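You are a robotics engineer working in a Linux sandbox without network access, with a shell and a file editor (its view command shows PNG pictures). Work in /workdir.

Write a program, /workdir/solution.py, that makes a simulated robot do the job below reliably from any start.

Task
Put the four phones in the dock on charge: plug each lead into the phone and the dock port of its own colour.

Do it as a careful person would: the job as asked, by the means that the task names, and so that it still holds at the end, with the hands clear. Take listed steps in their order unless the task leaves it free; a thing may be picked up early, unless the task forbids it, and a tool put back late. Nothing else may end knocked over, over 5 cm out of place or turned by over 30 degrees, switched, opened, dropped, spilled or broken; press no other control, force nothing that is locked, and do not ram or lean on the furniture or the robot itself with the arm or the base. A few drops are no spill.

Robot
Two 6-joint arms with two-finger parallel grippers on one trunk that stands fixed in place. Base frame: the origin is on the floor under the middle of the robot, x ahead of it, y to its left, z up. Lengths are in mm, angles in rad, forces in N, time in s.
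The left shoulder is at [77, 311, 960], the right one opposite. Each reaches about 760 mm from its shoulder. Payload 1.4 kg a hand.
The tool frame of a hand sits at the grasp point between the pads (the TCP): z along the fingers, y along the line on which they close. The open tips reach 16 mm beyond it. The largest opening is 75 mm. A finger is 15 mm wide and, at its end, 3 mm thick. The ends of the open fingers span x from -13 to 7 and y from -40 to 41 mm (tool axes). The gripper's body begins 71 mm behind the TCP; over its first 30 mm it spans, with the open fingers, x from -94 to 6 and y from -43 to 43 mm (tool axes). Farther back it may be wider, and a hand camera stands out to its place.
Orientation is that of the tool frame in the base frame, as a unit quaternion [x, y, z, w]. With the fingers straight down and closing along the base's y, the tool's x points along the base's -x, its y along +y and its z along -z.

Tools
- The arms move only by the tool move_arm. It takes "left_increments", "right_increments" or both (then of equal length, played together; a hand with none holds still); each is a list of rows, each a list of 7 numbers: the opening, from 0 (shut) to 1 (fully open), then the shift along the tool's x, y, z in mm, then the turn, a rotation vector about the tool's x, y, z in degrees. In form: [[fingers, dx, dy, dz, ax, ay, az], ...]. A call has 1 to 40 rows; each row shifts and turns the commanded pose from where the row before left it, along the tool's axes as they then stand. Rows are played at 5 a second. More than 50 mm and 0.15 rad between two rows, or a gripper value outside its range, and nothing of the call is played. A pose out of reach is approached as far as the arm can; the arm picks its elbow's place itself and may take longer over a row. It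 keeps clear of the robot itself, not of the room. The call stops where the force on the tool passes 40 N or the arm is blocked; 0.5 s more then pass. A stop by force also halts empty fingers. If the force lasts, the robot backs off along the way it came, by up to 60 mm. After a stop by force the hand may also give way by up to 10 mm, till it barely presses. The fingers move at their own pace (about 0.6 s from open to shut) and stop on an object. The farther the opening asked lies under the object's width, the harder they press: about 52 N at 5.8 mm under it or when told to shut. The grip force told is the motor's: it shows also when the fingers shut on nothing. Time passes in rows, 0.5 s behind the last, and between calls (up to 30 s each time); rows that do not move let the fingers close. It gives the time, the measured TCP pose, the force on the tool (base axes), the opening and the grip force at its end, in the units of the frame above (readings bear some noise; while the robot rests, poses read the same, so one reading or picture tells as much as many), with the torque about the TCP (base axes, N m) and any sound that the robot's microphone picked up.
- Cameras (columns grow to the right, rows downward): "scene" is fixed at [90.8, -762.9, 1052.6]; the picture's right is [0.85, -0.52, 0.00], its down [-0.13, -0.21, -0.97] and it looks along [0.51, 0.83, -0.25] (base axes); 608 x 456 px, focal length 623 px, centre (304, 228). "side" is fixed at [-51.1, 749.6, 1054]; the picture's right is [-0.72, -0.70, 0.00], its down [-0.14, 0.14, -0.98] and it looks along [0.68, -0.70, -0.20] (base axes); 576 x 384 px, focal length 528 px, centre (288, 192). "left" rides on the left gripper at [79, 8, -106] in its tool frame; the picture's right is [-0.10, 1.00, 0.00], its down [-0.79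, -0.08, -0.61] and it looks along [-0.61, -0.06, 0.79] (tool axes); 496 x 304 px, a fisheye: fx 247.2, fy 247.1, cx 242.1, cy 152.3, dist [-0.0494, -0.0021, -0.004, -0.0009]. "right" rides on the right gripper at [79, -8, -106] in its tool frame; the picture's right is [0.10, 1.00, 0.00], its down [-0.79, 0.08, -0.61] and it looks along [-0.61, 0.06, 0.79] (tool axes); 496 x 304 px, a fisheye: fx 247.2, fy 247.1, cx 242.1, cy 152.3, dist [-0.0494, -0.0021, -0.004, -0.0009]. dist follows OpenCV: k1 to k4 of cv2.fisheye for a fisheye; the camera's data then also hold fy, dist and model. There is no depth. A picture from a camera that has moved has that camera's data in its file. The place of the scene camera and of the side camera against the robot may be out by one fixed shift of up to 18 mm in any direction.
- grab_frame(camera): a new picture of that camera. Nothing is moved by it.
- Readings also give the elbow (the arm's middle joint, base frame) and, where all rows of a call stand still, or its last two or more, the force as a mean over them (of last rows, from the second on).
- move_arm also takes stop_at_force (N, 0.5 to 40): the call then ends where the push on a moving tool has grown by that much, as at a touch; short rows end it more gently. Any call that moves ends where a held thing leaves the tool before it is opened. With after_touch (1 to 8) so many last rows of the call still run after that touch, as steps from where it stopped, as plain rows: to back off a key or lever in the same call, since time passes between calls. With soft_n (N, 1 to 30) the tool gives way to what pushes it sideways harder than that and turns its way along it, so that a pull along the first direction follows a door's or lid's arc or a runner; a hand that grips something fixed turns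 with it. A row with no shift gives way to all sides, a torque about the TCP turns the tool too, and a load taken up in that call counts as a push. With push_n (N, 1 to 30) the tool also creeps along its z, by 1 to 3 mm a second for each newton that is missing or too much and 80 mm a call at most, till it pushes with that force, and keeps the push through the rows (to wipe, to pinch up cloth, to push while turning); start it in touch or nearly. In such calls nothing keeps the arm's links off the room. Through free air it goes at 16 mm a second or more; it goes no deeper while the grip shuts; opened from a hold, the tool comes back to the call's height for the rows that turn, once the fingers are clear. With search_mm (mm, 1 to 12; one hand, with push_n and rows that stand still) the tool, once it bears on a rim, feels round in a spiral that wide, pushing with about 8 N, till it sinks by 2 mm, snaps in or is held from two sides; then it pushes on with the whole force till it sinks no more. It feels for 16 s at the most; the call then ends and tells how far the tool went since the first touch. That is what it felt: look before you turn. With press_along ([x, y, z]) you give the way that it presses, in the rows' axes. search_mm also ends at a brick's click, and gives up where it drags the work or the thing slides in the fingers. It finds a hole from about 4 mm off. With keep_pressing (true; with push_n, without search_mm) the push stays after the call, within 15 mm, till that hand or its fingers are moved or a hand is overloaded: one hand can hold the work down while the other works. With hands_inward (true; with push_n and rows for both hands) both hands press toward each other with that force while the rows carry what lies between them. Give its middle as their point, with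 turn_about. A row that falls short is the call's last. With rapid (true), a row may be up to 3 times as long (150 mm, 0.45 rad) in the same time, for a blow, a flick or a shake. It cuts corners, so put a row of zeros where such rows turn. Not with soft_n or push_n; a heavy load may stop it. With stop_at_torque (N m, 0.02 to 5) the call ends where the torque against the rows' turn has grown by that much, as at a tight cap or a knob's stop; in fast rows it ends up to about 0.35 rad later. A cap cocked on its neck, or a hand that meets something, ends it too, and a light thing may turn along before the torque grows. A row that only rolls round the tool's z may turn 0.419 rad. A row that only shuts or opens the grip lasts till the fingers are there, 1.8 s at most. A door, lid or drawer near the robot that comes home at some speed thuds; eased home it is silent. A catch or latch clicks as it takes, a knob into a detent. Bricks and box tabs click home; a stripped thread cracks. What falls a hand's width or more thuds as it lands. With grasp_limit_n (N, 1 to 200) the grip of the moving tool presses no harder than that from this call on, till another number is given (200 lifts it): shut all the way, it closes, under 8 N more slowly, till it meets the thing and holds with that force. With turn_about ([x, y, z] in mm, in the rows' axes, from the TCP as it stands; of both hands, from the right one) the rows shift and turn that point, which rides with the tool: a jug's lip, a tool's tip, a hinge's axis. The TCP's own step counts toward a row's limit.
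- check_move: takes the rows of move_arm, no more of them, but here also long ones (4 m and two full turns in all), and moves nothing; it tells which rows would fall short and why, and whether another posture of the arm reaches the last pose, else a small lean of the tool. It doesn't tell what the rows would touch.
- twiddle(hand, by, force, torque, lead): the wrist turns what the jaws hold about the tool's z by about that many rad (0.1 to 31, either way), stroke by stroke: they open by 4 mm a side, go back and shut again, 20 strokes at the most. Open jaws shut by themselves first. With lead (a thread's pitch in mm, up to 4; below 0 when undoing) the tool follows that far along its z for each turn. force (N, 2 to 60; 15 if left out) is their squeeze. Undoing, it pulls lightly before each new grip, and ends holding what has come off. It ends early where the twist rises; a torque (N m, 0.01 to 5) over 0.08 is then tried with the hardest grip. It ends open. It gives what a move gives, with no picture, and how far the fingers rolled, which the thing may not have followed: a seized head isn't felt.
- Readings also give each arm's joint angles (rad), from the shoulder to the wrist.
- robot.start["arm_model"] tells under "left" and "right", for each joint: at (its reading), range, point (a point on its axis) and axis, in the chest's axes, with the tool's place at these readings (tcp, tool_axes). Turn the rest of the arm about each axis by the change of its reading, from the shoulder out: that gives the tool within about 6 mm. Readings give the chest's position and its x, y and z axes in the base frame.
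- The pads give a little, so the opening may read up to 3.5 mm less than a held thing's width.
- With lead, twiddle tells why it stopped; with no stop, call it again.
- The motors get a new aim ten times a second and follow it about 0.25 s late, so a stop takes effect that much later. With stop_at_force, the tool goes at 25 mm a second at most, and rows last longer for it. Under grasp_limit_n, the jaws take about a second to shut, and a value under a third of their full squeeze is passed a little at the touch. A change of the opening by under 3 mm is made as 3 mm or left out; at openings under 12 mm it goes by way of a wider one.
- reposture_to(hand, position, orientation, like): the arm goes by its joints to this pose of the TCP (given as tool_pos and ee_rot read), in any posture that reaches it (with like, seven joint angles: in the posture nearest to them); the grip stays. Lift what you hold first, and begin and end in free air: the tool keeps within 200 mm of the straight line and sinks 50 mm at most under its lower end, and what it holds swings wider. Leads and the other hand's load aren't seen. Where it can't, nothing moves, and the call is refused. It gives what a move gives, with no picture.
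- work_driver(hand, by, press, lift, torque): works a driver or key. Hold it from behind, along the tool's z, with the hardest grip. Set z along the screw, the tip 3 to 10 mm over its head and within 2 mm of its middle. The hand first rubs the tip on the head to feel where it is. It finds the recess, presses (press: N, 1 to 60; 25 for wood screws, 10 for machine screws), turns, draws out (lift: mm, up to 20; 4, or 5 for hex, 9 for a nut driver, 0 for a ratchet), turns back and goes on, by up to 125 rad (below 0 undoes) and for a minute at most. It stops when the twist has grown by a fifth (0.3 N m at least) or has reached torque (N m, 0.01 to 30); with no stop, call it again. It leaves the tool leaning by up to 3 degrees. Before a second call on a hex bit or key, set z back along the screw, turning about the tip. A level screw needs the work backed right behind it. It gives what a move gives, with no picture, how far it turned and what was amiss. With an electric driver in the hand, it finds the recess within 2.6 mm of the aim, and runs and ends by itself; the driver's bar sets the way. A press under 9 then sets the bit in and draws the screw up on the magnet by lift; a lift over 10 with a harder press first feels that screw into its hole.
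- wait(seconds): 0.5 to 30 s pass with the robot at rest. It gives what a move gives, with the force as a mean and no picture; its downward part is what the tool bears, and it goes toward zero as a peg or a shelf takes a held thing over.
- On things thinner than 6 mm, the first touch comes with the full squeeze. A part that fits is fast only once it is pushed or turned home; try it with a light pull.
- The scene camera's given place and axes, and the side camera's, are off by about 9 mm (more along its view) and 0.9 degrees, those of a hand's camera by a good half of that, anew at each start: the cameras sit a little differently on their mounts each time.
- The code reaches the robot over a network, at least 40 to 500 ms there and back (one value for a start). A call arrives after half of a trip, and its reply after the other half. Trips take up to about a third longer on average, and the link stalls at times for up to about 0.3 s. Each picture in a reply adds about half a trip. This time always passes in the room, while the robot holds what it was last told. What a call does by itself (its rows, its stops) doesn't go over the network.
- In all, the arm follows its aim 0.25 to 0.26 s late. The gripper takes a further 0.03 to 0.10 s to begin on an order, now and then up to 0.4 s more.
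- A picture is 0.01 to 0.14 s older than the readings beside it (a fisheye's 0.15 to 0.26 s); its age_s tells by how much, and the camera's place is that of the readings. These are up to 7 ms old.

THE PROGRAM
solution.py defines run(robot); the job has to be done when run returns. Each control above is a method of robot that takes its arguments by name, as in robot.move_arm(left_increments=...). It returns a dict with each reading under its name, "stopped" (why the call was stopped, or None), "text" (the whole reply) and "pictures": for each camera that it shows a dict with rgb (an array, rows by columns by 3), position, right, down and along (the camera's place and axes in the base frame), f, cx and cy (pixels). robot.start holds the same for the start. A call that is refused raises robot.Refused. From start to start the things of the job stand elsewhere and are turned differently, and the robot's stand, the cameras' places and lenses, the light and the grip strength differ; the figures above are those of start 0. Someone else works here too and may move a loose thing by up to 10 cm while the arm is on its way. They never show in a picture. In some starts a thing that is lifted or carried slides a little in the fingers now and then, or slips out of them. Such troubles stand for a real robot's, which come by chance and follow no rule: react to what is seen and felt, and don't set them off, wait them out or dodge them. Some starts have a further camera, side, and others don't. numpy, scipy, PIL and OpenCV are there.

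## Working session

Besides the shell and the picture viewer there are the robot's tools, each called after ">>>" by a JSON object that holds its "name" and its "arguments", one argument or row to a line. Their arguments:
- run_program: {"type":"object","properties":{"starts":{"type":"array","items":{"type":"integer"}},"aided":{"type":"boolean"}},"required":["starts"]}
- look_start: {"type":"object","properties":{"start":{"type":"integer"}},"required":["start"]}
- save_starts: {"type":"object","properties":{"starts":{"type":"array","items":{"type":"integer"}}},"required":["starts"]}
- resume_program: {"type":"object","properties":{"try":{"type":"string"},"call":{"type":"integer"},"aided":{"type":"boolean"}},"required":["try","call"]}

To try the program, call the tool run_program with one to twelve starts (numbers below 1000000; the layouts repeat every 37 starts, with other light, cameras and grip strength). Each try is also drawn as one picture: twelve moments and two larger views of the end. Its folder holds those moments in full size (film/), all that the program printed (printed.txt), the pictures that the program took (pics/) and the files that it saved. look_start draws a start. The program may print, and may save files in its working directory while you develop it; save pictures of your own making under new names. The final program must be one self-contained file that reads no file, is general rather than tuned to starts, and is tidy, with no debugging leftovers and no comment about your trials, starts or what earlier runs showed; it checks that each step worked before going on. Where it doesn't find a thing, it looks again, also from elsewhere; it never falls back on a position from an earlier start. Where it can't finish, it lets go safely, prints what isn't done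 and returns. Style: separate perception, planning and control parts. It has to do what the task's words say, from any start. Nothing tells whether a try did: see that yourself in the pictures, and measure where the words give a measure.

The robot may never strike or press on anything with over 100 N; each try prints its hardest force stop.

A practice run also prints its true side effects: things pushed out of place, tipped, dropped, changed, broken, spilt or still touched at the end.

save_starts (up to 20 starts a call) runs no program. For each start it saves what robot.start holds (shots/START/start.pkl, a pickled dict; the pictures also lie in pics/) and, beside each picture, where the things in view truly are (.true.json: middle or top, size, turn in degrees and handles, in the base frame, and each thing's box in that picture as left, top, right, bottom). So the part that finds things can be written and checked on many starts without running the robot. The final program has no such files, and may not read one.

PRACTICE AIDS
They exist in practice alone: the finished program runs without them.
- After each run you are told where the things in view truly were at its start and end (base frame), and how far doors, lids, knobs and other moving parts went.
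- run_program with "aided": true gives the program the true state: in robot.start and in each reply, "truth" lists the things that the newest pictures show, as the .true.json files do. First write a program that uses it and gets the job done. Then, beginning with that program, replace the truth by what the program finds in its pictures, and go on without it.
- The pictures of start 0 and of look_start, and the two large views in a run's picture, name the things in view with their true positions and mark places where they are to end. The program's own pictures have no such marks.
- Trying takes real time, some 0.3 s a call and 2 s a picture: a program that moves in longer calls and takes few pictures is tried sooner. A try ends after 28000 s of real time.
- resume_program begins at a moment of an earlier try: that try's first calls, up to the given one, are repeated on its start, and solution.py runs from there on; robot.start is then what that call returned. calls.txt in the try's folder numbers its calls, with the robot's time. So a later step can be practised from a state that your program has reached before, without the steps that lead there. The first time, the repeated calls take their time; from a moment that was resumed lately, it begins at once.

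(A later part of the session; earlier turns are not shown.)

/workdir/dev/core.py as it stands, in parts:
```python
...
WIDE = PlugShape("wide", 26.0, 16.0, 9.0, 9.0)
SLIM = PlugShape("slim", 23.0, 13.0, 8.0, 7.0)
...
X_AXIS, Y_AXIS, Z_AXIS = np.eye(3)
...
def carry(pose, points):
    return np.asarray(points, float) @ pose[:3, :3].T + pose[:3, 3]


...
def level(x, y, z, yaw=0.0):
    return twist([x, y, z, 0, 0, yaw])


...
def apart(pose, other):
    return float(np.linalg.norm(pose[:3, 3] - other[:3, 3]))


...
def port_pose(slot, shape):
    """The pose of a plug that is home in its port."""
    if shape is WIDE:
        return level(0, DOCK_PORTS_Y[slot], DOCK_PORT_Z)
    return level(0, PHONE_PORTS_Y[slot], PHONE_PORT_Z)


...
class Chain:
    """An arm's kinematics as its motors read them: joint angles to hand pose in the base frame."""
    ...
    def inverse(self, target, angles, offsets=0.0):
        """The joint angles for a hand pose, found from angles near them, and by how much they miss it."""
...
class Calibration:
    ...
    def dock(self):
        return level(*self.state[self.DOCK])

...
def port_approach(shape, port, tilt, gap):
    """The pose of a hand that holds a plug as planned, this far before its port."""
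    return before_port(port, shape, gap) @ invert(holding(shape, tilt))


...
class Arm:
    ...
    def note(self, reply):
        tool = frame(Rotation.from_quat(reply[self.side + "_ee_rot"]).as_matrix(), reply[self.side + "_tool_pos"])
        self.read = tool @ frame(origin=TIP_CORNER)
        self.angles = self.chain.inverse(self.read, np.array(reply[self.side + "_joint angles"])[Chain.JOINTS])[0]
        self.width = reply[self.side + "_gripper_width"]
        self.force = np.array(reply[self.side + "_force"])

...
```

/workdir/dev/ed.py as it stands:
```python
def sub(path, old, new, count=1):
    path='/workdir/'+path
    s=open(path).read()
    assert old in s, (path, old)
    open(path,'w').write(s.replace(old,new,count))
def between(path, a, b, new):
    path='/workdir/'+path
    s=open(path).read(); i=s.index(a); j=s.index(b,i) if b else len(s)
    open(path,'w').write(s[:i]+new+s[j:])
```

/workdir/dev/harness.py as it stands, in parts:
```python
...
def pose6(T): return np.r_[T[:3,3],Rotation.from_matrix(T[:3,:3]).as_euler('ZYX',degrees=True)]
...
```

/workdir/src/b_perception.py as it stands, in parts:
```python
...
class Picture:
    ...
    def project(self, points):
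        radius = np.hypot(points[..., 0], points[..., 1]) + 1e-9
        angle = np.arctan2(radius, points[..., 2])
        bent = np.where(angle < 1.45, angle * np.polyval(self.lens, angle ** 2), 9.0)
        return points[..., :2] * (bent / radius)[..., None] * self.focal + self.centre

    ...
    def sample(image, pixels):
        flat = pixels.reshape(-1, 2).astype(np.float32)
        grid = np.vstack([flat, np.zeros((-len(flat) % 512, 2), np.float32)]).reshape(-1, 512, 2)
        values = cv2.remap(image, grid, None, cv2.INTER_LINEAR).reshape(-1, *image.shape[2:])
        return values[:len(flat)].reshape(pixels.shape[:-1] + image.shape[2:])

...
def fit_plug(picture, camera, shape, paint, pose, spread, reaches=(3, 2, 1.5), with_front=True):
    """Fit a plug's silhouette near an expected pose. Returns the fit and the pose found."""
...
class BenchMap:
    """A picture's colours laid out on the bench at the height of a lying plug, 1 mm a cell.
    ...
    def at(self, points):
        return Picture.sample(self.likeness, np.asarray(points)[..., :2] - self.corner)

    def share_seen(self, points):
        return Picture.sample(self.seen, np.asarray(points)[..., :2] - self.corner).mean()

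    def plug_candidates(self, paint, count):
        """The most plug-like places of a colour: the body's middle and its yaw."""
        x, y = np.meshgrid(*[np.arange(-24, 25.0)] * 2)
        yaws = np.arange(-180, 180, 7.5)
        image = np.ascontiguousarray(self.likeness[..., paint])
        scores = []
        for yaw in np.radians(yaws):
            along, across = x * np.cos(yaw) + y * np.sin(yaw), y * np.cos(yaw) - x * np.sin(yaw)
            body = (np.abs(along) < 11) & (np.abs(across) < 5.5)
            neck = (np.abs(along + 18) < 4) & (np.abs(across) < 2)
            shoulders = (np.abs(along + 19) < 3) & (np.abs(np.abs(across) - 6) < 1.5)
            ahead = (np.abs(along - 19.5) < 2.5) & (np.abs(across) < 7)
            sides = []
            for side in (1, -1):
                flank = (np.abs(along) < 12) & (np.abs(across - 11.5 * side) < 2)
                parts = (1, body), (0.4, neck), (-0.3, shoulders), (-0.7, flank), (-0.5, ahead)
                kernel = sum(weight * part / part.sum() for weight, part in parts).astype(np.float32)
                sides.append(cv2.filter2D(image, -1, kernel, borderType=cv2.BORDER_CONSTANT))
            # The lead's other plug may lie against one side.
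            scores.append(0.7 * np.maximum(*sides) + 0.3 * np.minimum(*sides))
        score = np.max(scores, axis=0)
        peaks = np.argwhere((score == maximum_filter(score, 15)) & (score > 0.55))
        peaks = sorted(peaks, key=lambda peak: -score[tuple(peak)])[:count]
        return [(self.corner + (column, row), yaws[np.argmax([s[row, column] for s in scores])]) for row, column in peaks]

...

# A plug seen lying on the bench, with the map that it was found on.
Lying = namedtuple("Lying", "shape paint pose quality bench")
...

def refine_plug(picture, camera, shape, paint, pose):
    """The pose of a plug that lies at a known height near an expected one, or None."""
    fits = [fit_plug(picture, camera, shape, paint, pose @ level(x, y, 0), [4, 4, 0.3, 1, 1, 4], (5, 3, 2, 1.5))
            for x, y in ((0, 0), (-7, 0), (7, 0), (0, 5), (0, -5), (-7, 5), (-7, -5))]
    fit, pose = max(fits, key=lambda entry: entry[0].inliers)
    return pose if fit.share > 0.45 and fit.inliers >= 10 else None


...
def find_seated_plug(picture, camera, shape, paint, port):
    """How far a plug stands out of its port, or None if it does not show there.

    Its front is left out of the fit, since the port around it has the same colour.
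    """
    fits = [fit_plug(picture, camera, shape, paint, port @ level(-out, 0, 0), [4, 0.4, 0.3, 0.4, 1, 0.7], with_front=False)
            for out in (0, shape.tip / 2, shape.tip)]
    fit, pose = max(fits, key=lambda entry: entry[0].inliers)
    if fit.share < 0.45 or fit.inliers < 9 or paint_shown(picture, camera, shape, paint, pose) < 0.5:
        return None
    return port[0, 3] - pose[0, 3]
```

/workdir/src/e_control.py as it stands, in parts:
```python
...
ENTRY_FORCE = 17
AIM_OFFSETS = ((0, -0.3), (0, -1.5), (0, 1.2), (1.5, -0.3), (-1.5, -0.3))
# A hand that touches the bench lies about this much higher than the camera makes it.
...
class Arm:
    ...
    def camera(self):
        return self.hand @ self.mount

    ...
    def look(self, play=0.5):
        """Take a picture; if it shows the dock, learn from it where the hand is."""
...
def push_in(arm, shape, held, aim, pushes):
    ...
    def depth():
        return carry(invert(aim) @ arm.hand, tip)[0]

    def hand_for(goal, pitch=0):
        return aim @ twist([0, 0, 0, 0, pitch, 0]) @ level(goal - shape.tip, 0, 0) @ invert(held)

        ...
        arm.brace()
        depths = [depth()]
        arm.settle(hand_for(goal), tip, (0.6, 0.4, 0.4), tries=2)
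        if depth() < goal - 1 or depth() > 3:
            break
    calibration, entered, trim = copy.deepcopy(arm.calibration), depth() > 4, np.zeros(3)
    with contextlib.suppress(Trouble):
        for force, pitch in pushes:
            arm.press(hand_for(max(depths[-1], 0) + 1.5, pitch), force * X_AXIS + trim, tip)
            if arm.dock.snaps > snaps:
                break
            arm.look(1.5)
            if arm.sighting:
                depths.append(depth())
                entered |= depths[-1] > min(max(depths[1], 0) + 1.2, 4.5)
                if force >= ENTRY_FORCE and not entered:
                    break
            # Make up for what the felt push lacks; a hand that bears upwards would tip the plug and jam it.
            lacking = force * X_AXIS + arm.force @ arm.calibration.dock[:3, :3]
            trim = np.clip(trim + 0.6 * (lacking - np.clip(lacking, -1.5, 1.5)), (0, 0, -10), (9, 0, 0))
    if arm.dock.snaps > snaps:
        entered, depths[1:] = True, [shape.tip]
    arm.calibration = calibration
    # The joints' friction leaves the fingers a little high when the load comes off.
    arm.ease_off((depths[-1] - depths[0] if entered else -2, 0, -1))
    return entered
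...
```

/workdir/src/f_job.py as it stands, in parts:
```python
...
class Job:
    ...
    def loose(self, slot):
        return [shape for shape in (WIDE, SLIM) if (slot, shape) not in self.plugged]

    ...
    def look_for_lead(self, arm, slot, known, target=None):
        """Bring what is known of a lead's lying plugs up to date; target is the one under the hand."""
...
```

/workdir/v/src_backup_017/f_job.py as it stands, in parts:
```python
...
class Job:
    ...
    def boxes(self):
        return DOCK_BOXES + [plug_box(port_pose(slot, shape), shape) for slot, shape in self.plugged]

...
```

```bash
cd /workdir; cat src/f_job.py; sed -n 188,216p src/b_perception.py; cat dev/harness.py; cat dev/stub_main.py | head -40; cat dev/build.sh dev/sum.sh dev/s.sh dev/log.sh dev/full.sh
```

```text
# ======================================================================================
# The job
# ======================================================================================

# The inner leads go first, so that no plug is carried past the plugs of another lead.
SLOT_ORDER = (1, 0, 2, 3)
ROUNDS, TRIES_A_ROUND = 3, 10
# How far a dock that stands too near the robot may be pushed back.
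DOCK_LEEWAY = 25.0
# How far a plug may seem to stand out; more is allowed once it has been pressed home, as phones have some play.
HOME_TOLERANCE, LATCHED_TOLERANCE = 1.5, 3.2


class Job:
    """Each arm plugs in the leads on its side while the other holds the dock."""

    def __init__(self, robot):
        self.dock = Dock()
        self.left, self.right = Arm(robot, "left", self.dock), Arm(robot, "right", self.dock)
        self.left.partner, self.right.partner = self.right, self.left
        self.plugged = set()

    def arms_for(self, slot):
        return (self.left, self.right) if DOCK_PORTS_Y[slot] > 0 else (self.right, self.left)

    def loose(self, slot):
        return [shape for shape in (WIDE, SLIM) if (slot, shape) not in self.plugged]

    def find_dock(self):
        for arm in (self.left, self.right):
            locate_dock(arm)
            park(arm)

    def get_ready(self):
        self.right.fly_near(hand_pose((330, -400, 230), 0, 10))
        self.find_dock()
        home = self.left.calibration.dock
        for _ in range(2):
            distance = min(plan_room([self.arms_for(slot)[0] for slot in range(4)]), DOCK_LEEWAY - apart(home, self.left.calibration.dock))
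            if distance < 8:
                return
            with self.attempt():
                push_dock_back(self.left, distance)
                self.find_dock()

    def look_for_lead(self, arm, slot, known, target=None):
        """Bring what is known of a lead's lying plugs up to date; target is the one under the hand."""
        picture, paint = arm.look(), self.dock.paints[slot]
        middle, radius = (target.pose[:3, 3], 110) if target else (arm.camera[:3, 3] + 100 * X_AXIS, 220)
        bench = BenchMap(picture, arm.camera, self.dock.boxes(), middle, radius)
        seen = find_plugs(picture, arm.camera, bench, paint, self.loose(slot))
        for shape, plug in list(known.items()):
            if any(apart(plug.pose, other.pose) < 12 for other in seen.values()):
                del known[shape]
            elif plug is target and paint_shown(picture, arm.camera, shape, paint, plug.pose) < 0.5:
                del known[shape]
            elif plug is target:
                seen.pop(shape, None)
        known.update(seen)

    @staticmethod
    def grips(arm, slot, known, fussy):
        """The ways to go on with a lead's lying plugs, the best first; None for those that don't work.

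        The plug next to the dock should go ahead: the other then trails without making a loop.
        """
        plugs = sorted(known.values(), key=lambda plug: abs(plug.pose[1, 3]))
        for plug, uncrowded in itertools.product(plugs, (True, False) if fussy else (False,)):
            port, others = port_pose(slot, plug.shape), [other for other in plugs if other is not plug]
            yield plan_grip(arm, plug, port, uncrowded)
            if arm.can_reach(*route(arm.hand, port_approach(plug.shape, port, GRIP_TILTS[plug.shape][-1], 4))):
                yield plan_shift(arm, plug, others, uncrowded)
                yield plan_pull(arm, plug, others, uncrowded)

    def approach_lead(self, arm, slot, fussy, passed_over):
        """Find a lead's loose plugs and hover over the best grip after so many passed over. Returns it, or None."""
        known, poses = {}, survey_poses(arm.sign, DOCK_PORTS_Y[slot], len(self.loose(slot)) == 1)
        for pose in poses:
            arm.fly_near(pose)
            self.look_for_lead(arm, slot, known)
            for _ in range(5):
                if len(known) < len(self.loose(slot)) and pose is not poses[-1]:
                    break
                grip = next(itertools.islice(filter(None, self.grips(arm, slot, known, fussy)), passed_over, None), None)
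                if grip is None:
                    return None
                arm.fly(shifted(grip.hand, HOVER_HEIGHT * Z_AXIS), grip.opening)
                if not grip.on_cord:
                    self.look_for_lead(arm, slot, known, grip.plug)
                    grip = follow_plug(arm, grip, known.get(grip.plug.shape))
                if grip:
                    return grip
        return None

    def let_go_in_port(self, slot, shape):
        arm, helper = self.arms_for(slot)
        self.dock.occupied.add((slot, shape))
        arm.set_opening(shape.width + 8)
        park(helper)
        arm.move(shifted(arm.hand, HOVER_HEIGHT * Z_AXIS), speed=60)

    def plug_in(self, slot, shape, held):
        arm, helper = self.arms_for(slot)
        port, snaps = port_pose(slot, shape), self.dock.snaps
        try:
            arm.move(*plan_carry(arm, shape, held, port))
            check_hold(arm, shape)
            hold_dock(helper, port[1, 3])
            insert(arm, shape, self.dock.paints[slot], held, port)
        except Trouble:
            if arm.width > 2:
                put_down(arm, plan_rest(arm, shape, held, port))
            raise
        if self.dock.snaps > snaps:
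            self.dock.latched.add((slot, shape))
        self.let_go_in_port(slot, shape)

    def push_home(self, slot, shape, out):
        """Push a plug home that stands out of its port by this much."""
        arm, helper = self.arms_for(slot)
        port = port_pose(slot, shape)
        hold_dock(helper, port[1, 3])
        try:
            push_in(arm, shape, grasp_in_port(arm, shape, shifted(port, -out * X_AXIS)), port, STRAIGHT_PUSHES)
            self.dock.latched.add((slot, shape))
        finally:
            self.let_go_in_port(slot, shape)

    def stand_out(self, slot, shape):
        """Look how far a plug stands out of its port: 0 if it is home, None if it is not seen in the port."""
        arm, port = self.arms_for(slot)[0], port_pose(slot, shape)
        tolerance, views = (LATCHED_TOLERANCE, 1) if (slot, shape) in self.dock.latched else (HOME_TOLERANCE, 2)
        outs = []
        for pose in port_views(arm.sign, port[1, 3]):
            arm.fly_near(pose)
            picture = sight_dock(arm)
            out = find_seated_plug(picture, invert(arm.sighting.pose), shape, self.dock.paints[slot], port)
            outs += [] if out is None else [out]
            if sum(out < tolerance for out in outs) >= views:
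                return 0
        return max(np.median(outs), tolerance) if outs else None

    def verify(self, slot, shape):
        """See whether a plug is home, and push it home if it stands out."""
        out = self.stand_out(slot, shape)
        self.plugged.discard((slot, shape))
        if out:
            self.push_home(slot, shape, out)
            out = self.stand_out(slot, shape)
        if out is None:
            self.dock.occupied.discard((slot, shape))
        elif out == 0:
            self.plugged.add((slot, shape))

    def recover(self):
        """Bring both hands clear, and find the dock anew if it has moved."""
        for arm in (self.left, self.right):
            park(arm)
        self.left.fly_near(hand_pose((-30, 100, 150), 0, 5))
        dock = self.left.calibration.dock
        self.left.look(2.0)
        sighted = self.left.sighting is not None
        park(self.left)
        if not sighted or apart(dock, self.left.calibration.dock) > 5:
            self.find_dock()

    @contextlib.contextmanager
    def attempt(self):
        """Tell of a step that goes wrong, and get ready to go on."""
        try:
            yield
        except Trouble as trouble:
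            print(f"Setback: {trouble}.")
            self.recover()

    def advance(self, slot, fussy, passed_over):
        """Plug in one end of a lead, or shift it so that this can be done. Returns whether there was a way to."""
        arm = self.arms_for(slot)[0]
        for shape in self.loose(slot):
            if (slot, shape) in self.dock.occupied:
                self.verify(slot, shape)
                return True
        grip = self.approach_lead(arm, slot, fussy, passed_over)
        if grip is None:
            return False
        held = pinch_cord(arm, grip) if grip.on_cord else pick_up(arm, grip)
        if grip.way:
            put_down(arm, grip.way)
        else:
            self.plug_in(slot, grip.plug.shape, held)
            self.verify(slot, grip.plug.shape)
        return True

    def connect(self, slot):
        """Plug in both ends of a lead, as far as that can be done now; a grip that fails twice is passed over."""
        park(self.arms_for(slot)[1])
        tries = setbacks = 0
        for _ in range(TRIES_A_ROUND):
            loose = len(self.loose(slot))
            if not loose:
                return
            setbacks += 1
            with self.attempt():
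                if not self.advance(slot, tries < 2, (setbacks - 1) // 2):
                    return
                setbacks = 0
            tries = tries + 1 if len(self.loose(slot)) == loose else 0

    def work(self):
        self.get_ready()
        for _ in range(ROUNDS):
            for slot in SLOT_ORDER:
                if self.loose(slot):
                    self.connect(slot)
            for slot, shape in sorted(self.plugged):
                with self.attempt():
                    park(self.arms_for(slot)[1])
                    self.verify(slot, shape)
            if len(self.plugged) == 8:
                return

    def finish(self):
        """Take the hands clear and tell what is left undone."""
        for arm in (self.left, self.right):
            with contextlib.suppress(Trouble):
                park(arm)
        for slot in range(4):
            lead = f"the {COLOURS[self.dock.paints[slot]]} lead" if self.dock.paints else f"lead {slot + 1}"
            for shape in self.loose(slot):
                print(f"Not done: the {shape.name} plug of {lead} is not in its port.")


def run(robot):
    job = Job(robot)
    try:
        job.work()
    except (Trouble, robot.Refused) as trouble:
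        print(f"Giving up: {trouble}.")
    job.finish()
    spread = np.asarray(spread, float)
    values = np.zeros(len(spread)) if start is None else np.array(start, float)
    for reach in reaches:
        pose = place(values)
        edges = outline(invert(pose)[:3, 3]) if callable(outline) else outline
        found, across, good, seen = find_edges(picture, pose, edges, reach, masked, callable(outline))
        points, found, across = edges.points[good], found[good], across[good]
        noise = max(0.4, reach / 4)

        def misfit(trial):
            return ((picture.project(carry(place(trial), points)) - found) * across).sum(axis=1) / noise

        for _ in range(4):
            error = misfit(values)
            slopes = np.stack([(misfit(values + 0.01 * step) - error) / 0.01 for step in np.eye(len(values))], axis=1)
            weighted = slopes.T / (1 + error ** 2)
            information = weighted @ slopes / 2
            values -= np.linalg.solve(information + np.diag(spread ** -2), weighted @ error / 2 + values / spread ** 2)
    errors, count = np.abs(misfit(values)) * noise, max(1, seen.sum())
    inliers = int((errors < 0.7).sum())
    return Fit(values, place(values), information, inliers, inliers / count, np.exp(-2 * errors ** 2).sum() / count)


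def find_camera_mount(pictures, given_mount):
    """Where the camera truly sits on the hand, from pictures of the wide open fingers."""
    outline = fingertip_outline(FULL_OPENING)
    lateral = np.arange(-15, 15.1, 1.5)
    shifts = np.array(list(itertools.product(lateral, lateral, np.arange(-27, 27.1, 3))))
    to_camera = invert(given_mount)
"""dev only: wraps the robot and the program's steps to log them"""
import sys,pickle,time,traceback,functools
sys.path.insert(0,'/workdir/dev')
import core
from core import *
np.set_printoptions(precision=1,suppress=True,linewidth=220)
OUT=[None]; SPY=[None]; KEEP=[True]
def P(*a):
    if OUT[0] is None: OUT[0]=open('out.txt','w')
    print(*a,file=OUT[0],flush=True)
class Spy:
    def __init__(s,robot):
        s.robot=robot; s.start=robot.start; s.Refused=robot.Refused; s.n=0; s.T={}; s.last=robot.start; s.upd(robot.start); s.t0=time.time(); s.pics=0; SPY[0]=s
    def upd(s,r):
        for t in r.get('truth',[]): s.T[t['name']]=t
    def __getattr__(s,name):
        f=getattr(s.robot,name)
        def g(**k):
            r=f(**k); s.n+=1; s.upd(r)
            if 'left_tool_pos' in r: s.last=r
            if r.get('stopped') or 'out of reach' in r['text'] and name=='move_arm': P('   !!',s.n,r.get('stopped'),[l for l in r['text'].split('\n') if 'reach' in l])
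            if name=='check_move' and 'fall short' in r['text']: P('      check',s.n,r['text'][:160].replace('\n',' '))
            if name=='move_arm':
                for l in r['text'].split('\n'):
                    if 'sound' in l or 'heard' in l: P('      ',s.n,l[:120])
            return r
        return g
    def show(s,name):
        t=s.T.get(name); d=s.T.get('charging dock')
        if not t or not d: return None
        D=level(*d['centre'][:2],720,d['yaw']+90)@level(-72,0,0)
        return carry(invert(D),t['centre']).round(0),round((t.get('yaw',0)-d['yaw']+180)%360-180),t.get('tilt')
def dump(name,obj):
    pickle.dump(obj,open(name+'.pkl','wb'))
def keep(arm,picture,tag,**more):
    dump('%03d_%s'%(arm.robot.n,tag),dict(data=picture.data,hand=arm.hand,mount=arm.mount,width=arm.width,read=arm.read,angles=arm.angles,truth=dict(arm.robot.T),dock=arm.calibration.dock,paints=arm.dock.paints,occupied=[(s,h.name) for s,h in arm.dock.occupied],load=arm.load,doubt=arm.calibration.doubt(arm.angles),**more))
_init=Picture.__init__
def init(self,data): _init(self,data); self.data=data
Picture.__init__=init
def pose6(T): return np.r_[T[:3,3],Rotation.from_matrix(T[:3,:3]).as_euler('ZYX',degrees=True)]
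def hand6(H): return np.r_[H[:3,3],Rotation.from_matrix(H[:3,:3]@np.diag([-1,1,-1])).as_euler('ZYX',degrees=True)]
def freeze(name,job,**more):
    arms=[job.left,job.right]; r=arms[0].robot
    for a in arms: a.robot=None
    pl=job.plugged
    dump(name,dict(job=job,n=r.n,**more))
    for a in arms: a.robot=r
    P('frozen',name,'at call',r.n)
def thaw(path,spy):
    d=pickle.load(open(path,'rb')); j=d['job']
    for a in (j.left,j.right): a.robot=spy
    j.plugged,j.dock.occupied,j.dock.latched=({(s,WIDE if sh==WIDE else SLIM) for s,sh in S} for S in (j.plugged,j.dock.occupied,j.dock.latched))
    spy.n=d['n']; return d
def wrap(owner,name,after=None,before=None):
    if not hasattr(owner,name): return
    f=getattr(owner,name)
    @functools.wraps(f)
    def g(*a,**k):
        if before: before(*a,**k)
        try: r=f(*a,**k)
        except Trouble as e:
            if not getattr(e,'told',0): P(SPY[0].n,'TROUBLE in',name,e); e.told=1
            raise
        if after: after(r,*a,**k)
        return r
    setattr(owner,name,g)
N=lambda:SPY[0].n
def lead_truth(paint): return {sh.name:SPY[0].show(f'{sh.name} {COLOURS[paint]} plug') for sh in (WIDE,SLIM)}
CTX={}
def instrument():
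    look=Arm.look
    def look2(a,*x,**k):
        H=a.hand; p=look(a,*x,**k); CTX['jump']=untwist(invert(H)@a.hand)
        if KEEP[0]: keep(a,p,a.side,sighted=a.sighting is not None)
        CTX['sight']=a.sighting and (a.sighting.inliers,round(float(a.sighting.share),2))
        if np.abs(CTX['jump']).max()>4 or a.sighting is None: P('     look',N(),a.side,hand6(a.hand).round(0),CTX['jump'],CTX['sight'])
        return p
    Arm.look=look2
    fp=core.fit_plug
    def fp2(*a,**k):
        r=fp(*a,**k); CTX.setdefault('fits',[]).append(r); return r
    core.fit_plug=fp2
    def clear(*a,**k): CTX['fits']=[]
    def shares(): s=[round(float(f.share),2) for f,_ in CTX['fits']]; return s if len(s)<5 else (s[0],max(s))
    wrap(core,'locate_dock',lambda r,a:P(N(),'located',a.side,a.calibration.state[:10],untwist(invert(a.given_mount)@a.mount)[:3]))
    wrap(core,'find_plugs',lambda r,p,c,b,paint,sh:P('  ',N(),'plugs',COLOURS[paint],[(s.name,pose6(l.pose)[:4].round(0),round(float(l.quality),2)) for s,l in r.items()]))
    for nm in ('grip','shift','pull'):
        wrap(core,'plan_'+nm,lambda r,a,pl,o,f,nm=nm:P('  ',N(),'plan',nm,pl.shape.name,'fussy' if f else '',*([None] if r is None else [hand6(r.hand).round(0),r.opening]+([hand6(r.way[-1]).round(0)] if r.way else []))) if (r is None or r.way) else P('  ',N(),'grip',hand6(r.hand).round(0),r.opening))
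    wrap(core,'plan_room',lambda r,*a:P(N(),'room',r))
    wrap(core,'push_dock_back',lambda r,a,d:P(N(),'pushed dock',*([SPY[0].T['charging dock']['centre']] if SPY[0].T else [])))
    wrap(core,'touch_bench',lambda r,a,h:P('  ',N(),'touch',hand6(a.hand),'aim',hand6(h)[:2],a.force))
    wrap(core,'pick_up',lambda r,a,g:P(N(),'picked',g.plug.shape.name,'w',a.width,untwist(invert(flat(g.plug.pose,g.plug.shape.height/2))@g.hand@r)[[0,2,4]],shares()),clear)
    def tipinfo(a,shape,held,aim): return pose6(invert(aim)@a.hand@held@level(shape.tip,0,0))
    def tr(a,shape,aim):
        slot=int(np.argmin([abs(port_pose(k,shape)[1,3]-aim[1,3]) for k in range(4)]))
        return [SPY[0].show(f'{shape.name} {COLOURS[a.dock.paints[slot]]} plug')] if SPY[0].T else []
    wrap(core,'find_held_plug',lambda r,p,m,shape,paint,held:P('  ',N(),'in hand',None if r is None else untwist(invert(held)@r)[[0,2,4]],*([SPY[0].show(f'{shape.name} {COLOURS[paint]} plug')] if SPY[0].T else [])))
    wrap(core,'plan_carry',lambda r,a,shape,held,*x:P('  ',N(),'carry',[pose6(h@held)[:3].round(0) for h in r]))
    wrap(core,'hold_dock',lambda r,a,y:P(N(),'hold',hand6(a.hand),a.force))
    wrap(core,'line_up',lambda r,a,shape,held,aim:P('  ',N(),'lined up',tipinfo(a,shape,held,aim),CTX['sight'],a.force,*tr(a,shape,aim)))
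    def prepush(a,shape,held,aim,pu): CTX['push']=(shape,held,aim)
    def pushed(r,a,shape,held,aim,pu): CTX['push']=None; P('  ',N(),'pushed',r,a.force,*tr(a,shape,aim))
    wrap(core,'push_in',pushed,prepush)
    def looked(r,a,*x,**k):
        if CTX.get('push'):
            shape,held,aim=CTX['push']; P('      ',N(),'tip',tipinfo(a,shape,held,aim),'F',a.force,*tr(a,shape,aim))
    wrap(Arm,'look',looked)
    for n in ('insert','examine_plug','grasp_in_port','check_hold','sight_dock','close_on'): wrap(core,n)
    wrap(core,'put_down',lambda r,a,way:P(N(),'put down',hand6(way[-1])))
    wrap(core,'pinch_cord',lambda r,a,g:P(N(),'pinched',a.width))
    def settled(r,a,*x,**k):
        if CTX.get('push'):
            shape,held,aim=CTX['push']; P('      ',N(),'tip~',tipinfo(a,shape,held,aim)[:3],'F',a.force)
    wrap(Arm,'settle',settled)
    wrap(core,'find_seated_plug',lambda r,p,c,shape,paint,port:P(N(),'seated',shape.name,COLOURS[paint],r and round(r,1),shares(),*([lead_truth(paint)] if SPY[0].T else [])),clear)
    wrap(Job,'approach_lead'); wrap(Job,'get_ready'); wrap(Job,'recover',None,lambda j:(P('-- recover'),CTX.update(push=None)))
    wrap(Job,'connect',None,lambda j,slot,*a,**k:(P('== connect',slot,'t',round(time.time()-SPY[0].t0)),freeze('job%03d'%N(),j)))
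    wrap(Job,'finish',lambda r,j:P('FINISHED',len(j.plugged),'calls',N(),'clock',SPY[0].last['clock']))
import sys; sys.path.insert(0,'/workdir/dev')
from harness import *
def run(robot):
    robot=Spy(robot); instrument()
    try: core.run(robot)
    except Exception: P(traceback.format_exc())
    P('time',time.time()-robot.t0)
#!/bin/bash
cd /workdir; cat src/[a-z]_*.py > dev/core.py
#!/bin/bash
# sum.sh PREFIX: one line a run
for d in /workdir/runs/$1*; do f=$d/out.txt; [ -f $f ] || continue
echo "$(basename $d) $(grep FINISHED $f | cut -c1-60) picks $(grep -c '^[0-9]* picked' $f) shifts $(grep -c 'put down' $f) pushF $(grep -c 'pushed False' $f) $(grep -c Traceback $f | sed 's/^0$//')"
grep "TROUBLE" $f | sed 's/TROUBLE in //' | cut -c1-90 | head -${N:-8} | sed 's/^/      /'; done
#!/bin/bash
# s.sh RUN from to: very short log, repeated lines dropped
bash /workdir/dev/log.sh "$@" | grep -v "in hand\|lined up\| hold \|heard\|frozen\|located" | sed "s/'//g; s/\[ /[/g; s/\. / /g; s/\.,/,/g; s/\.\]/]/g; s/[()]//g" | awk '{k=$0; sub(/^ *[0-9]+ /,"",k); if(!(k in seen) || $1+0>seen[k]+60) print; seen[k]=$1+0}'
#!/bin/bash
# log.sh RUN [from to]: the short log
grep -v "look \|touch\| tip \| tip~ \|[0-9] grip \|  check " /workdir/runs/$1/out.txt | sed 's/array//g; s/  */ /g; s/np.float64//g' | awk -v a=${2:-0} -v b=${3:-99999} '{n=$1+0; if(n>0)c=n; if(c>=a&&c<=b)print}' | cut -c1-${W:-170}
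#!/bin/bash
sed 's/array//g; s/  */ /g; s/np.float64//g' /workdir/runs/$1/out.txt | awk -v a=${2:-0} -v b=${3:-99999} '{n=$1+0; if($1=="look"||$1=="check"||$1=="!!")n=$2+0; if(n>0)c=n; if(c>=a&&c<=b)print}' | cut -c1-${W:-190}
```

```bash
cd /workdir/dev; cat lay.py; ls; ls ../runs | tail -30; ls ../shots | head -50 | tr '\n' ' '
```

```text
from dbg import *
T=pickle.load(open('truths.pkl','rb')); D=pickle.load(open('docks.pkl','rb'))
for k in sorted(T):
    d=D[k]; s=f'{k:2d} dock {d[0,3]:3.0f} {d[1,3]:4.0f} {heading(d):3.0f} '
    for c in COLOURS:
        ps=[T[k].get(f'{n} {c} plug') for n in('wide','slim')]
        if None in ps: s+='|      ?          '; continue
        m=carry(invert(d),np.mean([p['centre'] for p in ps],axis=0)); s+=f'|{c[0]} {m[0]:4.0f} {m[1]:4.0f} {ps[0]["yaw"]+90-heading(d):4.0f} '
    print(s)
__pycache__
build.sh
core.py
core_old.py
crop.py
dbg.py
docks.pkl
ed.py
ev.pkl
ev.py
evshow.py
exp1.py
exp_push.py
fit.py
full.sh
harness.py
hues.pkl
hues.py
kin.py
lay.py
log.sh
mkset.py
mont.py
old_core.py
old_perception1.py
probe2.py
s.sh
set.pkl
sheet.py
shots.py
stub_main.py
stub_ready.py
sum.sh
summ.py
t1.py
t10.py
t11.py
t12.py
t13.py
t14.py
t15.py
t16.py
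t17.py
t18.py
t19.py
t2.py
t3.py
t4.py
t5.py
t6.py
t7.py
t8.py
t9.py
truths.pkl
u1.py
u10.py
u11.py
u2.pkl
u2.py
u3.py
u4.py
u5.py
u6.py
u7.py
u8.py
u9.py
vis.py
w1.py
w2.py
w3.py
w4.py
w6.py
w7.py
w8.py
w9.py
x1.py
x2.py
x3.py
x4.py
xlib.py
024_start29
025_start1
025_start29
025_start32
025_start5
026_start29
027_start0
027_start14
027_start15
027_start17
027_start29
027_start3
028_start15
028_start29
029_start15
030_start14
030_start29
030_start6
031_start11
031_start13
031_start16
031_start2
031_start20
031_start22
031_start23
031_start25
031_start36
031_start4
031_start7
031_start8
0 1 10 11 12 13 14 15 16 17 18 19 2 20 21 22 23 24 25 26 27 28 29 3 30 31 32 33 34 35 36 4 5 6 7 8 9 
```

```bash
cd /workdir/dev; cat dbg.py; python3 lay.py; cat > r1.py <<'E'
from dbg import *
D=pickle.load(open('docks.pkl','rb'))
def spans(chain,dock,hand,ang):
    a,m=chain.inverse(dock@hand,ang)
    return a[2] if m<0.5 and np.abs(a[:,None]-chain.limits).min()>0.06 else -m/100
for k in sorted(D):
    st=pickle.load(open(f'../shots/{k}/start.pkl','rb'))
    s=f'{k:2d} '
    for slot in range(4):
        side='left' if slot<2 else 'right'
        ch=Chain(st,side); ang=np.array(st[side+'_joint angles'])[Chain.JOINTS]
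        for sh in (WIDE,SLIM):
            s+=' %5.2f'%spans(ch,D[k],port_approach(sh,port_pose(slot,sh),30,-sh.tip-3),ang)
        s+=' |'
    print(s)
E
python3 r1.py
```

```text
import sys,pickle,json,glob,time
sys.path.insert(0,'/workdir/dev')
from core import *
np.set_printoptions(precision=2,suppress=True,linewidth=220)
def read_hand(r,h): return frame(Rotation.from_quat(r[h+'_ee_rot']).as_matrix(),r[h+'_tool_pos'])@frame(origin=TIP_CORNER)
def views(run):
    L=pickle.load(open(run+'/log.pkl','rb')); out=[]; TT={}
    for k,r in L:
        for t in r.get('truth',[]): TT.setdefault(t['name'],t)
        if k!='pic': last=r; continue
        for c,p in r['pictures'].items():
            if c in('left','right'): out.append((c,p,last))
    return L[0][1],TT,out
def true_dock(TT):
    t=TT['charging dock']; return level(*t['centre'][:2],720,t['yaw']+90)@level(-72,0,0)
def true_plug(t,shape): return level(*t['centre'][:2],720+shape.height/2,t['yaw']+90)@level((45 if shape is WIDE else 40)/2-shape.tip,0,0)
def canvas(pic,k,gamma=.7): return cv2.resize((255*(pic.rgb/255)**gamma).astype(np.uint8),None,fx=k,fy=k,interpolation=cv2.INTER_CUBIC)[...,::-1].copy()
def dots(im,uv,k,col=(255,255,255),r=12):
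    for u in uv:
        if np.abs(u).max()<2000: cv2.circle(im,tuple(np.int32(((u+.5)*k-.5)*16)),r,col,-1,cv2.LINE_AA,4)
def grid(ims,cols):
    H=max(i.shape[0] for i in ims);W=max(i.shape[1] for i in ims)
    ims=[cv2.copyMakeBorder(i,0,H-i.shape[0],0,W-i.shape[1],0) for i in ims]
    while len(ims)%cols: ims.append(ims[0]*0)
    return np.vstack([np.hstack(ims[i:i+cols]) for i in range(0,len(ims),cols)])
def load_pic(path):
    d=json.load(open(path[:-4]+'.json')); d['rgb']=cv2.imread(path)[...,::-1].copy(); return Picture(d)
def kept(path):
    d=pickle.load(open(path,'rb')); p=Picture(d['data']); p.hide_fingers(invert(d['mount']),d['width']); return p,d
def zoom(pic,centre,half,k,marks=(),gamma=.5):
    x0,y0=int(centre[0]-half[0]),int(centre[1]-half[1])
    im=cv2.warpAffine((255*(pic.rgb/255)**gamma).astype(np.uint8),np.array([[k,0,-k*x0+(k-1)/2],[0,k,-k*y0+(k-1)/2]],float),(2*half[0]*k,2*half[1]*k),flags=cv2.INTER_CUBIC)[...,::-1].copy()
    for uv,col in marks: dots(im,np.asarray(uv)-(x0,y0),k,col,20)
    return im
def plug_marks(pic,pose,shape,paint,masked=False):
    o=plug_outline(shape,paint,invert(pose)[:3,3]); f,a,g,s=find_edges(pic,pose,o,3,masked,True)
    return [(pic.project(carry(pose,o.points)),(255,255,255)),(f[g],(0,255,0))]
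 0 dock 496    5  -4 |y  110  397   36 |p   11  242   -2 |g  280 -209   14 |o  126 -348   26 
 1 dock 473   70   3 |y   46  367  -22 |p  145  244  -19 |g   87 -253  -27 |o   15 -376  -40 
 2 dock 444  -37   6 |y   71  307  -15 |p  174  260  -31 |g   12 -271   -9 |o  107 -308  -43 
 3 dock 372  125  -3 |y   39  331   15 |p  111  237    7 |g  140 -237    8 |o    2 -333   32 
 4 dock 388   28  -9 |y   18  303   39 |p  115  271   12 |g  132 -241   12 |o   83 -333   20 
 5 dock 418   55  -1 |y  -22  350   30 |p  142  234    0 |g  213 -224   14 |o  136 -252    1 
 6 dock 371   69   1 |y   57  332  -19 |p   21  241  -21 |g   36 -254   -3 |o  142 -243   15 
 7 dock 463  126   3 |y  136  301  -21 |p   56  234  -23 |g  286 -239   -4 |o   50 -358   24 
 8 dock 414   28  -5 |y   28  361   18 |p  109  269  -13 |g  227 -220   25 |o  148 -299  -24 
 9 dock 470   42   3 |y   99  358   13 |p   13  245  -19 |g   64 -233   -7 |o  -41 -308    7 
10 dock 428   -6   2 |y  107  374  -16 |p  112  274   -6 |g   74 -233    0 |o  103 -319   -1 
11 dock 419   -5   8 |y   70  353  -19 |p   65  274  -17 |g   -6 -245   22 |o   58 -357  -16 
12 dock 422   54   1 |y   90  383   -2 |p   56  233   -7 |g   97 -251   -4 |o   57 -373   15 
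13 dock 420   96  -3 |y   83  384   39 |p   63  264    3 |g   21 -238    1 |o  219 -189   17 
14 dock 353  146  -1 |y   69  397   32 |p  142  308    5 |g  197 -195    5 |o   80 -309   27 
15 dock 344   48  -0 |y  108  378   24 |p   78  268   10 |g  220 -207   -9 |o   88 -336  -29 
16 dock 434  111   3 |y  154  363  -37 |p  117  246   16 |g   72 -251  -13 |o  230 -239   33 
17 dock 407  -46   4 |y  125  355  -11 |p  172  259  -33 |g  107 -260   -2 |o   78 -361    8 
18 dock 433  110   4 |y   85  348   -4 |p   88  252  -17 |g  100 -239    3 |o  -25 -333  -25 
19 dock 467   11  -6 |y  106  346    8 |p    8  260    6 |g  144 -239   19 |o   54 -352  -20 
20 dock 499    6   1 |y   52  319   35 |p  154  293  -12 |g    3 -237    3 |o  256 -224    9 
21 dock 434   -2  -7 |y  -83  384  -24 |p   54  320   14 |g  217 -123   10 |o   85 -300   -2 
22 dock 484  -32  -4 |y   68  369    9 |p  132  255   28 |g   81 -240  -11 |o  153 -361   20 
23 dock 505  -35  -0 |y   12  322  -30 |p  100  261   -1 |g  206 -220   14 |o   68 -345  -20 
24 dock 407  175  -4 |y   18  303   12 |p  118  253   10 |g  246 -218   -2 |o   77 -352  -31 
25 dock 531  182   4 |y   63  330  -20 |p   86  239  -12 |g   15 -277   -6 |o  -62 -356  -30 
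26 dock 450  113  -5 |y   13  361   35 |p   26  253   -6 |g  173 -232   14 |o   80 -328   -8 
27 dock 394   19  -0 |y  -30  302  -10 |p  118  266    8 |g   12 -264  -15 |o   72 -359    2 
28 dock 380  107   1 |y   31  318   -9 |p  122  271  -10 |g   71 -257    8 |o   91 -359    7 
29 dock 347   56  -3 |y  100  335   -1 |p  158  245    7 |g  103 -243    5 |o   65 -359   13 
30 dock 408   64   3 |y  132  345  -23 |p   93  254   -7 |g   56 -241    1 |o    0 -351   -4 
31 dock 486  117   2 |y  132  359   24 |p  119  272  -11 |g   62 -252   -7 |o   87 -351  -19 
32 dock 455   75   2 |y  140  310  -28 |p  144  228   -2 |g   64 -281   -1 |o  112 -359   -6 
33 dock 504    5   2 |y  143  334  -14 |p   79  247    3 |g  206 -237    2 |o   39 -339  -24 
34 dock 523    6 -12 |y   22  382   30 |p  -23  256   11 |g  155 -228    6 |o  135 -359  -15 
35 dock 388  110  -3 |y   71  358   28 |p   68  252    4 |g  123 -233   10 |o   71 -323  -10 
36 dock 400   74   1 |y   80  319   28 |p  167  234    6 |g  215 -248  -10 |o  150 -250   -6 
 0   1.91  1.80 |  1.75  1.59 |  1.73  1.54 |  1.97  1.83 |
 1   2.18  2.09 |  2.03  1.89 |  1.59  1.38 |  1.85  1.70 |
 2   2.13  1.97 |  1.84  1.63 |  2.06  1.93 |  2.18  2.10 |
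 3   2.59  2.54 |  2.54  2.44 |  1.71  1.45 |  2.08  1.88 |
 4   2.37  2.29 |  2.25  2.13 |  2.06  1.85 |  2.37  2.20 |
 5   2.37  2.28 |  2.22  2.09 |  1.88  1.67 |  2.16  2.00 |
 6   2.60  2.49 |  2.43  2.29 |  1.99  1.78 |  2.27  2.11 |
 7   2.26  2.19 |  2.17  2.06 |  1.38  1.09 |  1.72  1.53 |
 8   2.31  2.21 |  2.16  2.03 |  1.98  1.78 |  2.27  2.10 |
 9   2.17  2.07 |  1.99  1.84 |  1.72  1.55 |  1.95  1.83 |
10   2.25  2.11 |  2.02  1.84 |  2.05  1.89 |  2.24  2.12 |
11   2.32  2.16 |  2.04  1.85 |  2.07  1.94 |  2.21  2.12 |
12   2.37  2.27 |  2.21  2.06 |  1.87  1.67 |  2.13  1.98 |
13   2.37  2.31 |  2.29  2.18 |  1.69  1.45 |  2.03  1.84 |
14   2.69  2.65 |  2.65  2.55 |  1.67  1.40 |  2.05  1.85 |
15   2.66  2.54 |  2.47  2.31 |  2.14  1.94 |  2.43  2.26 |
16   2.39  2.32 |  2.28  2.16 |  1.59  1.35 |  1.90  1.73 |
17   2.24  2.07 |  1.95  1.74 |  2.24  2.10 |  2.37  2.28 |
18   2.41  2.33 |  2.29  2.16 |  1.60  1.36 |  1.90  1.73 |
19   2.03  1.94 |  1.89  1.75 |  1.84  1.64 |  2.10  1.95 |
20   1.95  1.83 |  1.75  1.57 |  1.71  1.54 |  1.91  1.79 |
21   2.15  2.06 |  2.00  1.87 |  2.02  1.83 |  2.28  2.14 |
22   1.89  1.77 |  1.69  1.51 |  1.90  1.73 |  2.10  1.98 |
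23   1.83  1.70 |  1.59  1.40 |  1.80  1.67 |  1.96  1.88 |
24   2.41  2.41 |  2.44  2.38 |  1.31  0.94 |  1.77  1.53 |
25   1.96  1.93 |  1.92  1.85 | -0.05 -0.36 |  1.09  0.78 |
26   2.22  2.18 |  2.18  2.10 |  1.49  1.20 |  1.87  1.66 |
27   2.42  2.30 |  2.22  2.06 |  2.10  1.92 |  2.34  2.20 |
28   2.60  2.52 |  2.49  2.36 |  1.79  1.56 |  2.12  1.94 |
29   2.64  2.54 |  2.48  2.34 |  2.09  1.88 |  2.40  2.23 |
30   2.46  2.35 |  2.29  2.14 |  1.88  1.69 |  2.14  1.99 |
31   2.15  2.08 |  2.06  1.95 |  1.31  1.02 |  1.65  1.47 |
32   2.24  2.14 |  2.11  1.96 |  1.64  1.41 |  1.92  1.75 |
33   1.94  1.81 |  1.72  1.54 |  1.68  1.51 |  1.87  1.75 |
34   1.65  1.59 |  1.57  1.46 |  1.59  1.35 |  1.91  1.73 |
35   2.52  2.46 |  2.45  2.34 |  1.74  1.49 |  2.09  1.90 |
36   2.49  2.39 |  2.34  2.20 |  1.87  1.66 |  2.16  1.99 |
```

```bash
cd /workdir/dev; W=200 bash full.sh 031_start7 268 322 | grep -v "look "
```

```text
 292 lined up [-1.9 -0.4 -0.7 -0.2 -0.1 0.1] (92, 0.83) [-0.4 -0.1 -1.2] (([-27., 165., 22.]), 0, 90)
 294 tip~ [-0.8 0.2 0.8] F [-1.1 0.4 -0.2]
 296 tip~ [ 0.5 0.2 -0.3] F [-0.2 0.6 -0.2]
 298 tip~ [ 0.9 0.1 -1.3] F [ 0.1 -0.2 0.2]
 300 tip [ 3.3 -1. 0.2 -0. -0.5 -0. ] F [-6.5 -1. -3.1] (([-22., 164., 22.]), 0, 89)
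 302 tip [ 4.6 -0.6 0.3 -0. -0.1 -0.4] F [-7.6 -1.9 -7.5] (([-21., 164., 23.]), 0, 89)
 304 tip [ 4.8 -0.5 -0. 0. -0.1 -0.5] F [-10.1 -1.2 -2.5] (([-21., 164., 23.]), 0, 89)
 306 tip [ 6.5 -0.7 -0. -0.1 0. -0.6] F [-8.9 -1.3 -3.2] (([-19., 164., 23.]), 0, 89)
 308 tip [14.1 -3.1 3.2 1.3 -3.3 -0.4] F [ -5.5 -0.5 -12.7] (([-17., 164., 25.]), 3, 81)
 310 tip [32.1 2.5 9.2 -0. -3.6 0.3] F [-15.1 -1.3 -3.9] (([-19., 163., 29.]), 4, 71)
 312 tip [24.3 -4.7 8.6 0.7 -2.9 0.4] F [-14.6 -1.1 -1.9] (([-18., 163., 29.]), 4, 70)
 314 tip [29.2 -3.1 8.4 -0.7 3.7 -1.1] F [-28.3 -5. 15.4] (([-17., 163., 31.]), 3, 63)
 !! 315 stopped in row 9 (left hand): the arm was blocked; the commanded pose is now the measured one []
 316 pushed True [-7.6 2.4 12.9] (([-19., 162., 28.]), 6, 73)
```

```bash
cd /workdir/dev; cat ed.py; cat > e1.py <<'E'
from ed import *
sub('src/b_perception.py','''    def plug_candidates(self, paint, count):''','''    def is_bare(self, paint, place):
        """Whether the bench shows about a place, but no plug of this colour."""
        disc = [place[:2] + (x, y) for x in range(-12, 13, 2) for y in range(-12, 13, 2) if np.hypot(x, y) <= 12]
        seen = self.share_seen(disc)
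        return seen > 0.5 and self.at(disc)[:, paint].mean() < 0.25 * seen

    def plug_candidates(self, paint, count):''')
between('src/b_perception.py','# A plug seen lying on the bench','def refine_plug','''# A plug seen lying on the bench: how well it fitted, from how far, and the map that it was found on.
Lying = namedtuple("Lying", "shape paint pose quality distance bench")


def middle_of(plug):
    return carry(plug.pose, -plug.shape.length / 2 * X_AXIS)


def coincide(plug, other):
    """Whether two sightings are of the same body."""
    return np.linalg.norm((middle_of(plug) - middle_of(other))[:2]) < 12


def best_reading(sightings, worth):
    """The sightings, one of each shape at the most, that are worth most together."""
    pairs = [pair for pair in itertools.combinations(sightings, 2) if pair[0].shape is not pair[1].shape and not coincide(*pair)]
    return list(max([(), *zip(sightings), *pairs], key=lambda plugs: sum(map(worth, plugs))))


def find_plugs(picture, camera, bench, paint, shapes):
    """The plugs of one lead that a picture shows lying on the bench."""
    found = []
    for place, yaw in bench.plug_candidates(paint, 4):
        for shape in shapes:
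            pose = level(*place, shape.height / 2, yaw) @ level(shape.length / 2, 0, 0)
            fit, pose = fit_plug(picture, camera, shape, paint, pose, [8, 8, 1.5, 2, 2, 15], (5, 3, 2, 1.5))
            rim = carry(pose, [[x, y, 0] for x in (-shape.length - 3, 2) for y in (-3, 3)])
            neck = bench.at(carry(pose, [[-shape.length - 4, 0, 0]]))[0, paint]
            tip = picture.sample(picture.likeness, picture.project(carry(fit.pose, [[3.5, 0, shape.height / 2]])))[0, paint]
            if fit.share > 0.5 and fit.inliers >= 10 and bench.share_seen(rim) > 0.7 and neck > 0.3:
                quality = fit.snugness - abs(fit.values[2]) / 20 - 0.4 * tip
                found.append(Lying(shape, paint, pose, quality, apart(camera, pose), bench))
    return best_reading(found, lambda plug: plug.quality - 0.37)


def merge_sightings(old, new, bench):
    """Of two sightings of one body the newer is kept, unless it is from much farther away. An
    old one is also dropped where a new map shows the bench bare."""
    old = [plug for plug in old if not bench.is_bare(plug.paint, middle_of(plug))
           and not any(coincide(plug, other) and other.distance < plug.distance + 40 for other in new)]
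    return old + [plug for plug in new if not any(coincide(plug, other) for other in old)]


''')
between('src/b_perception.py','    fits = [fit_plug(picture, camera, shape, paint, port @ level(-out','    fit, pose = max(fits, key=lambda entry: entry[0].inliers)\n    if fit.share < 0.45 or fit.inliers < 9','''    fits = [fit_plug(picture, camera, shape, paint, port @ level(-out, 0, 0, yaw), [4, 0.4, 0.3, 0.4, 1, 0.7], with_front=False)
            for yaw in (0, 3, -3, 6, -6) for out in (0, shape.tip / 2, shape.tip)]
''')
sub('src/b_perception.py','''    Its front is left out of the fit, since the port around it has the same colour.''','''    Its front is left out of the fit, since the port around it has the same colour. Its cord may turn it a little.''')
between('src/f_job.py','    def look_for_lead','    @staticmethod','''    def look_for_lead(self, arm, slot, sightings, near=None):
        """Look ahead, or at a plug near the hand, and bring the sightings of a lead's lying plugs up to date.

        Returns the likeliest of them by shape.
        """
        picture = arm.look()
        middle, radius = (near.pose[:3, 3], 110) if near else (arm.camera[:3, 3] + 100 * X_AXIS, 220)
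        bench = BenchMap(picture, arm.camera, self.dock.boxes(), middle, radius)
        seen = find_plugs(picture, arm.camera, bench, self.dock.paints[slot], self.loose(slot))
        sightings[:] = merge_sightings(sightings, seen, bench)
        return {plug.shape: plug for plug in best_reading(sightings, lambda plug: plug.quality - 0.37 + 60 / plug.distance)}

''')
sub('src/f_job.py','known, poses = {}, survey_poses','sightings, poses = [], survey_poses')
sub('src/f_job.py','            self.look_for_lead(arm, slot, known)\n','            known = self.look_for_lead(arm, slot, sightings)\n')
sub('src/f_job.py','self.look_for_lead(arm, slot, known, grip.plug)','known = self.look_for_lead(arm, slot, sightings, grip.plug)')
sub('src/e_control.py','''                depths.append(depth())
                entered |=''','''                depths.append(depth())
                if depths[-1] > shape.tip + SLIP_LIMIT:
                    entered = False
                    break
                entered |=''')
sub('src/e_control.py','hand_for(max(depths[-1], 0) + 1.5, pitch)','hand_for(np.clip(depths[-1], 0, shape.tip) + 1.5, pitch)')
sub('src/e_control.py','''AIM_OFFSETS =''','''# A hand that goes on by more than this beyond home has slid along the plug.
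SLIP_LIMIT = 4.0
AIM_OFFSETS =''')
sub('dev/harness.py','''[(s.name,pose6(l.pose)[:4].round(0),round(float(l.quality),2)) for s,l in r.items()]''','''[(l.shape.name,pose6(l.pose)[:4].round(0),round(float(l.quality),2),round(l.distance)) for l in r]''')
E
python3 e1.py; bash build.sh; python3 -c "import core"; grep -n "find_plugs" ev.py evshow.py
```

```text
def sub(path, old, new, count=1):
    path='/workdir/'+path
    s=open(path).read()
    assert old in s, (path, old)
    open(path,'w').write(s.replace(old,new,count))
def between(path, a, b, new):
    path='/workdir/'+path
    s=open(path).read(); i=s.index(a); j=s.index(b,i) if b else len(s)
    open(path,'w').write(s[:i]+new+s[j:])
ev.py:10:    got=find_plugs(p,cam,b,paint,shapes); D=true_dock(T); tp={}
evshow.py:13:    got=find_plugs(p,cam,b,paint,shapes)
```

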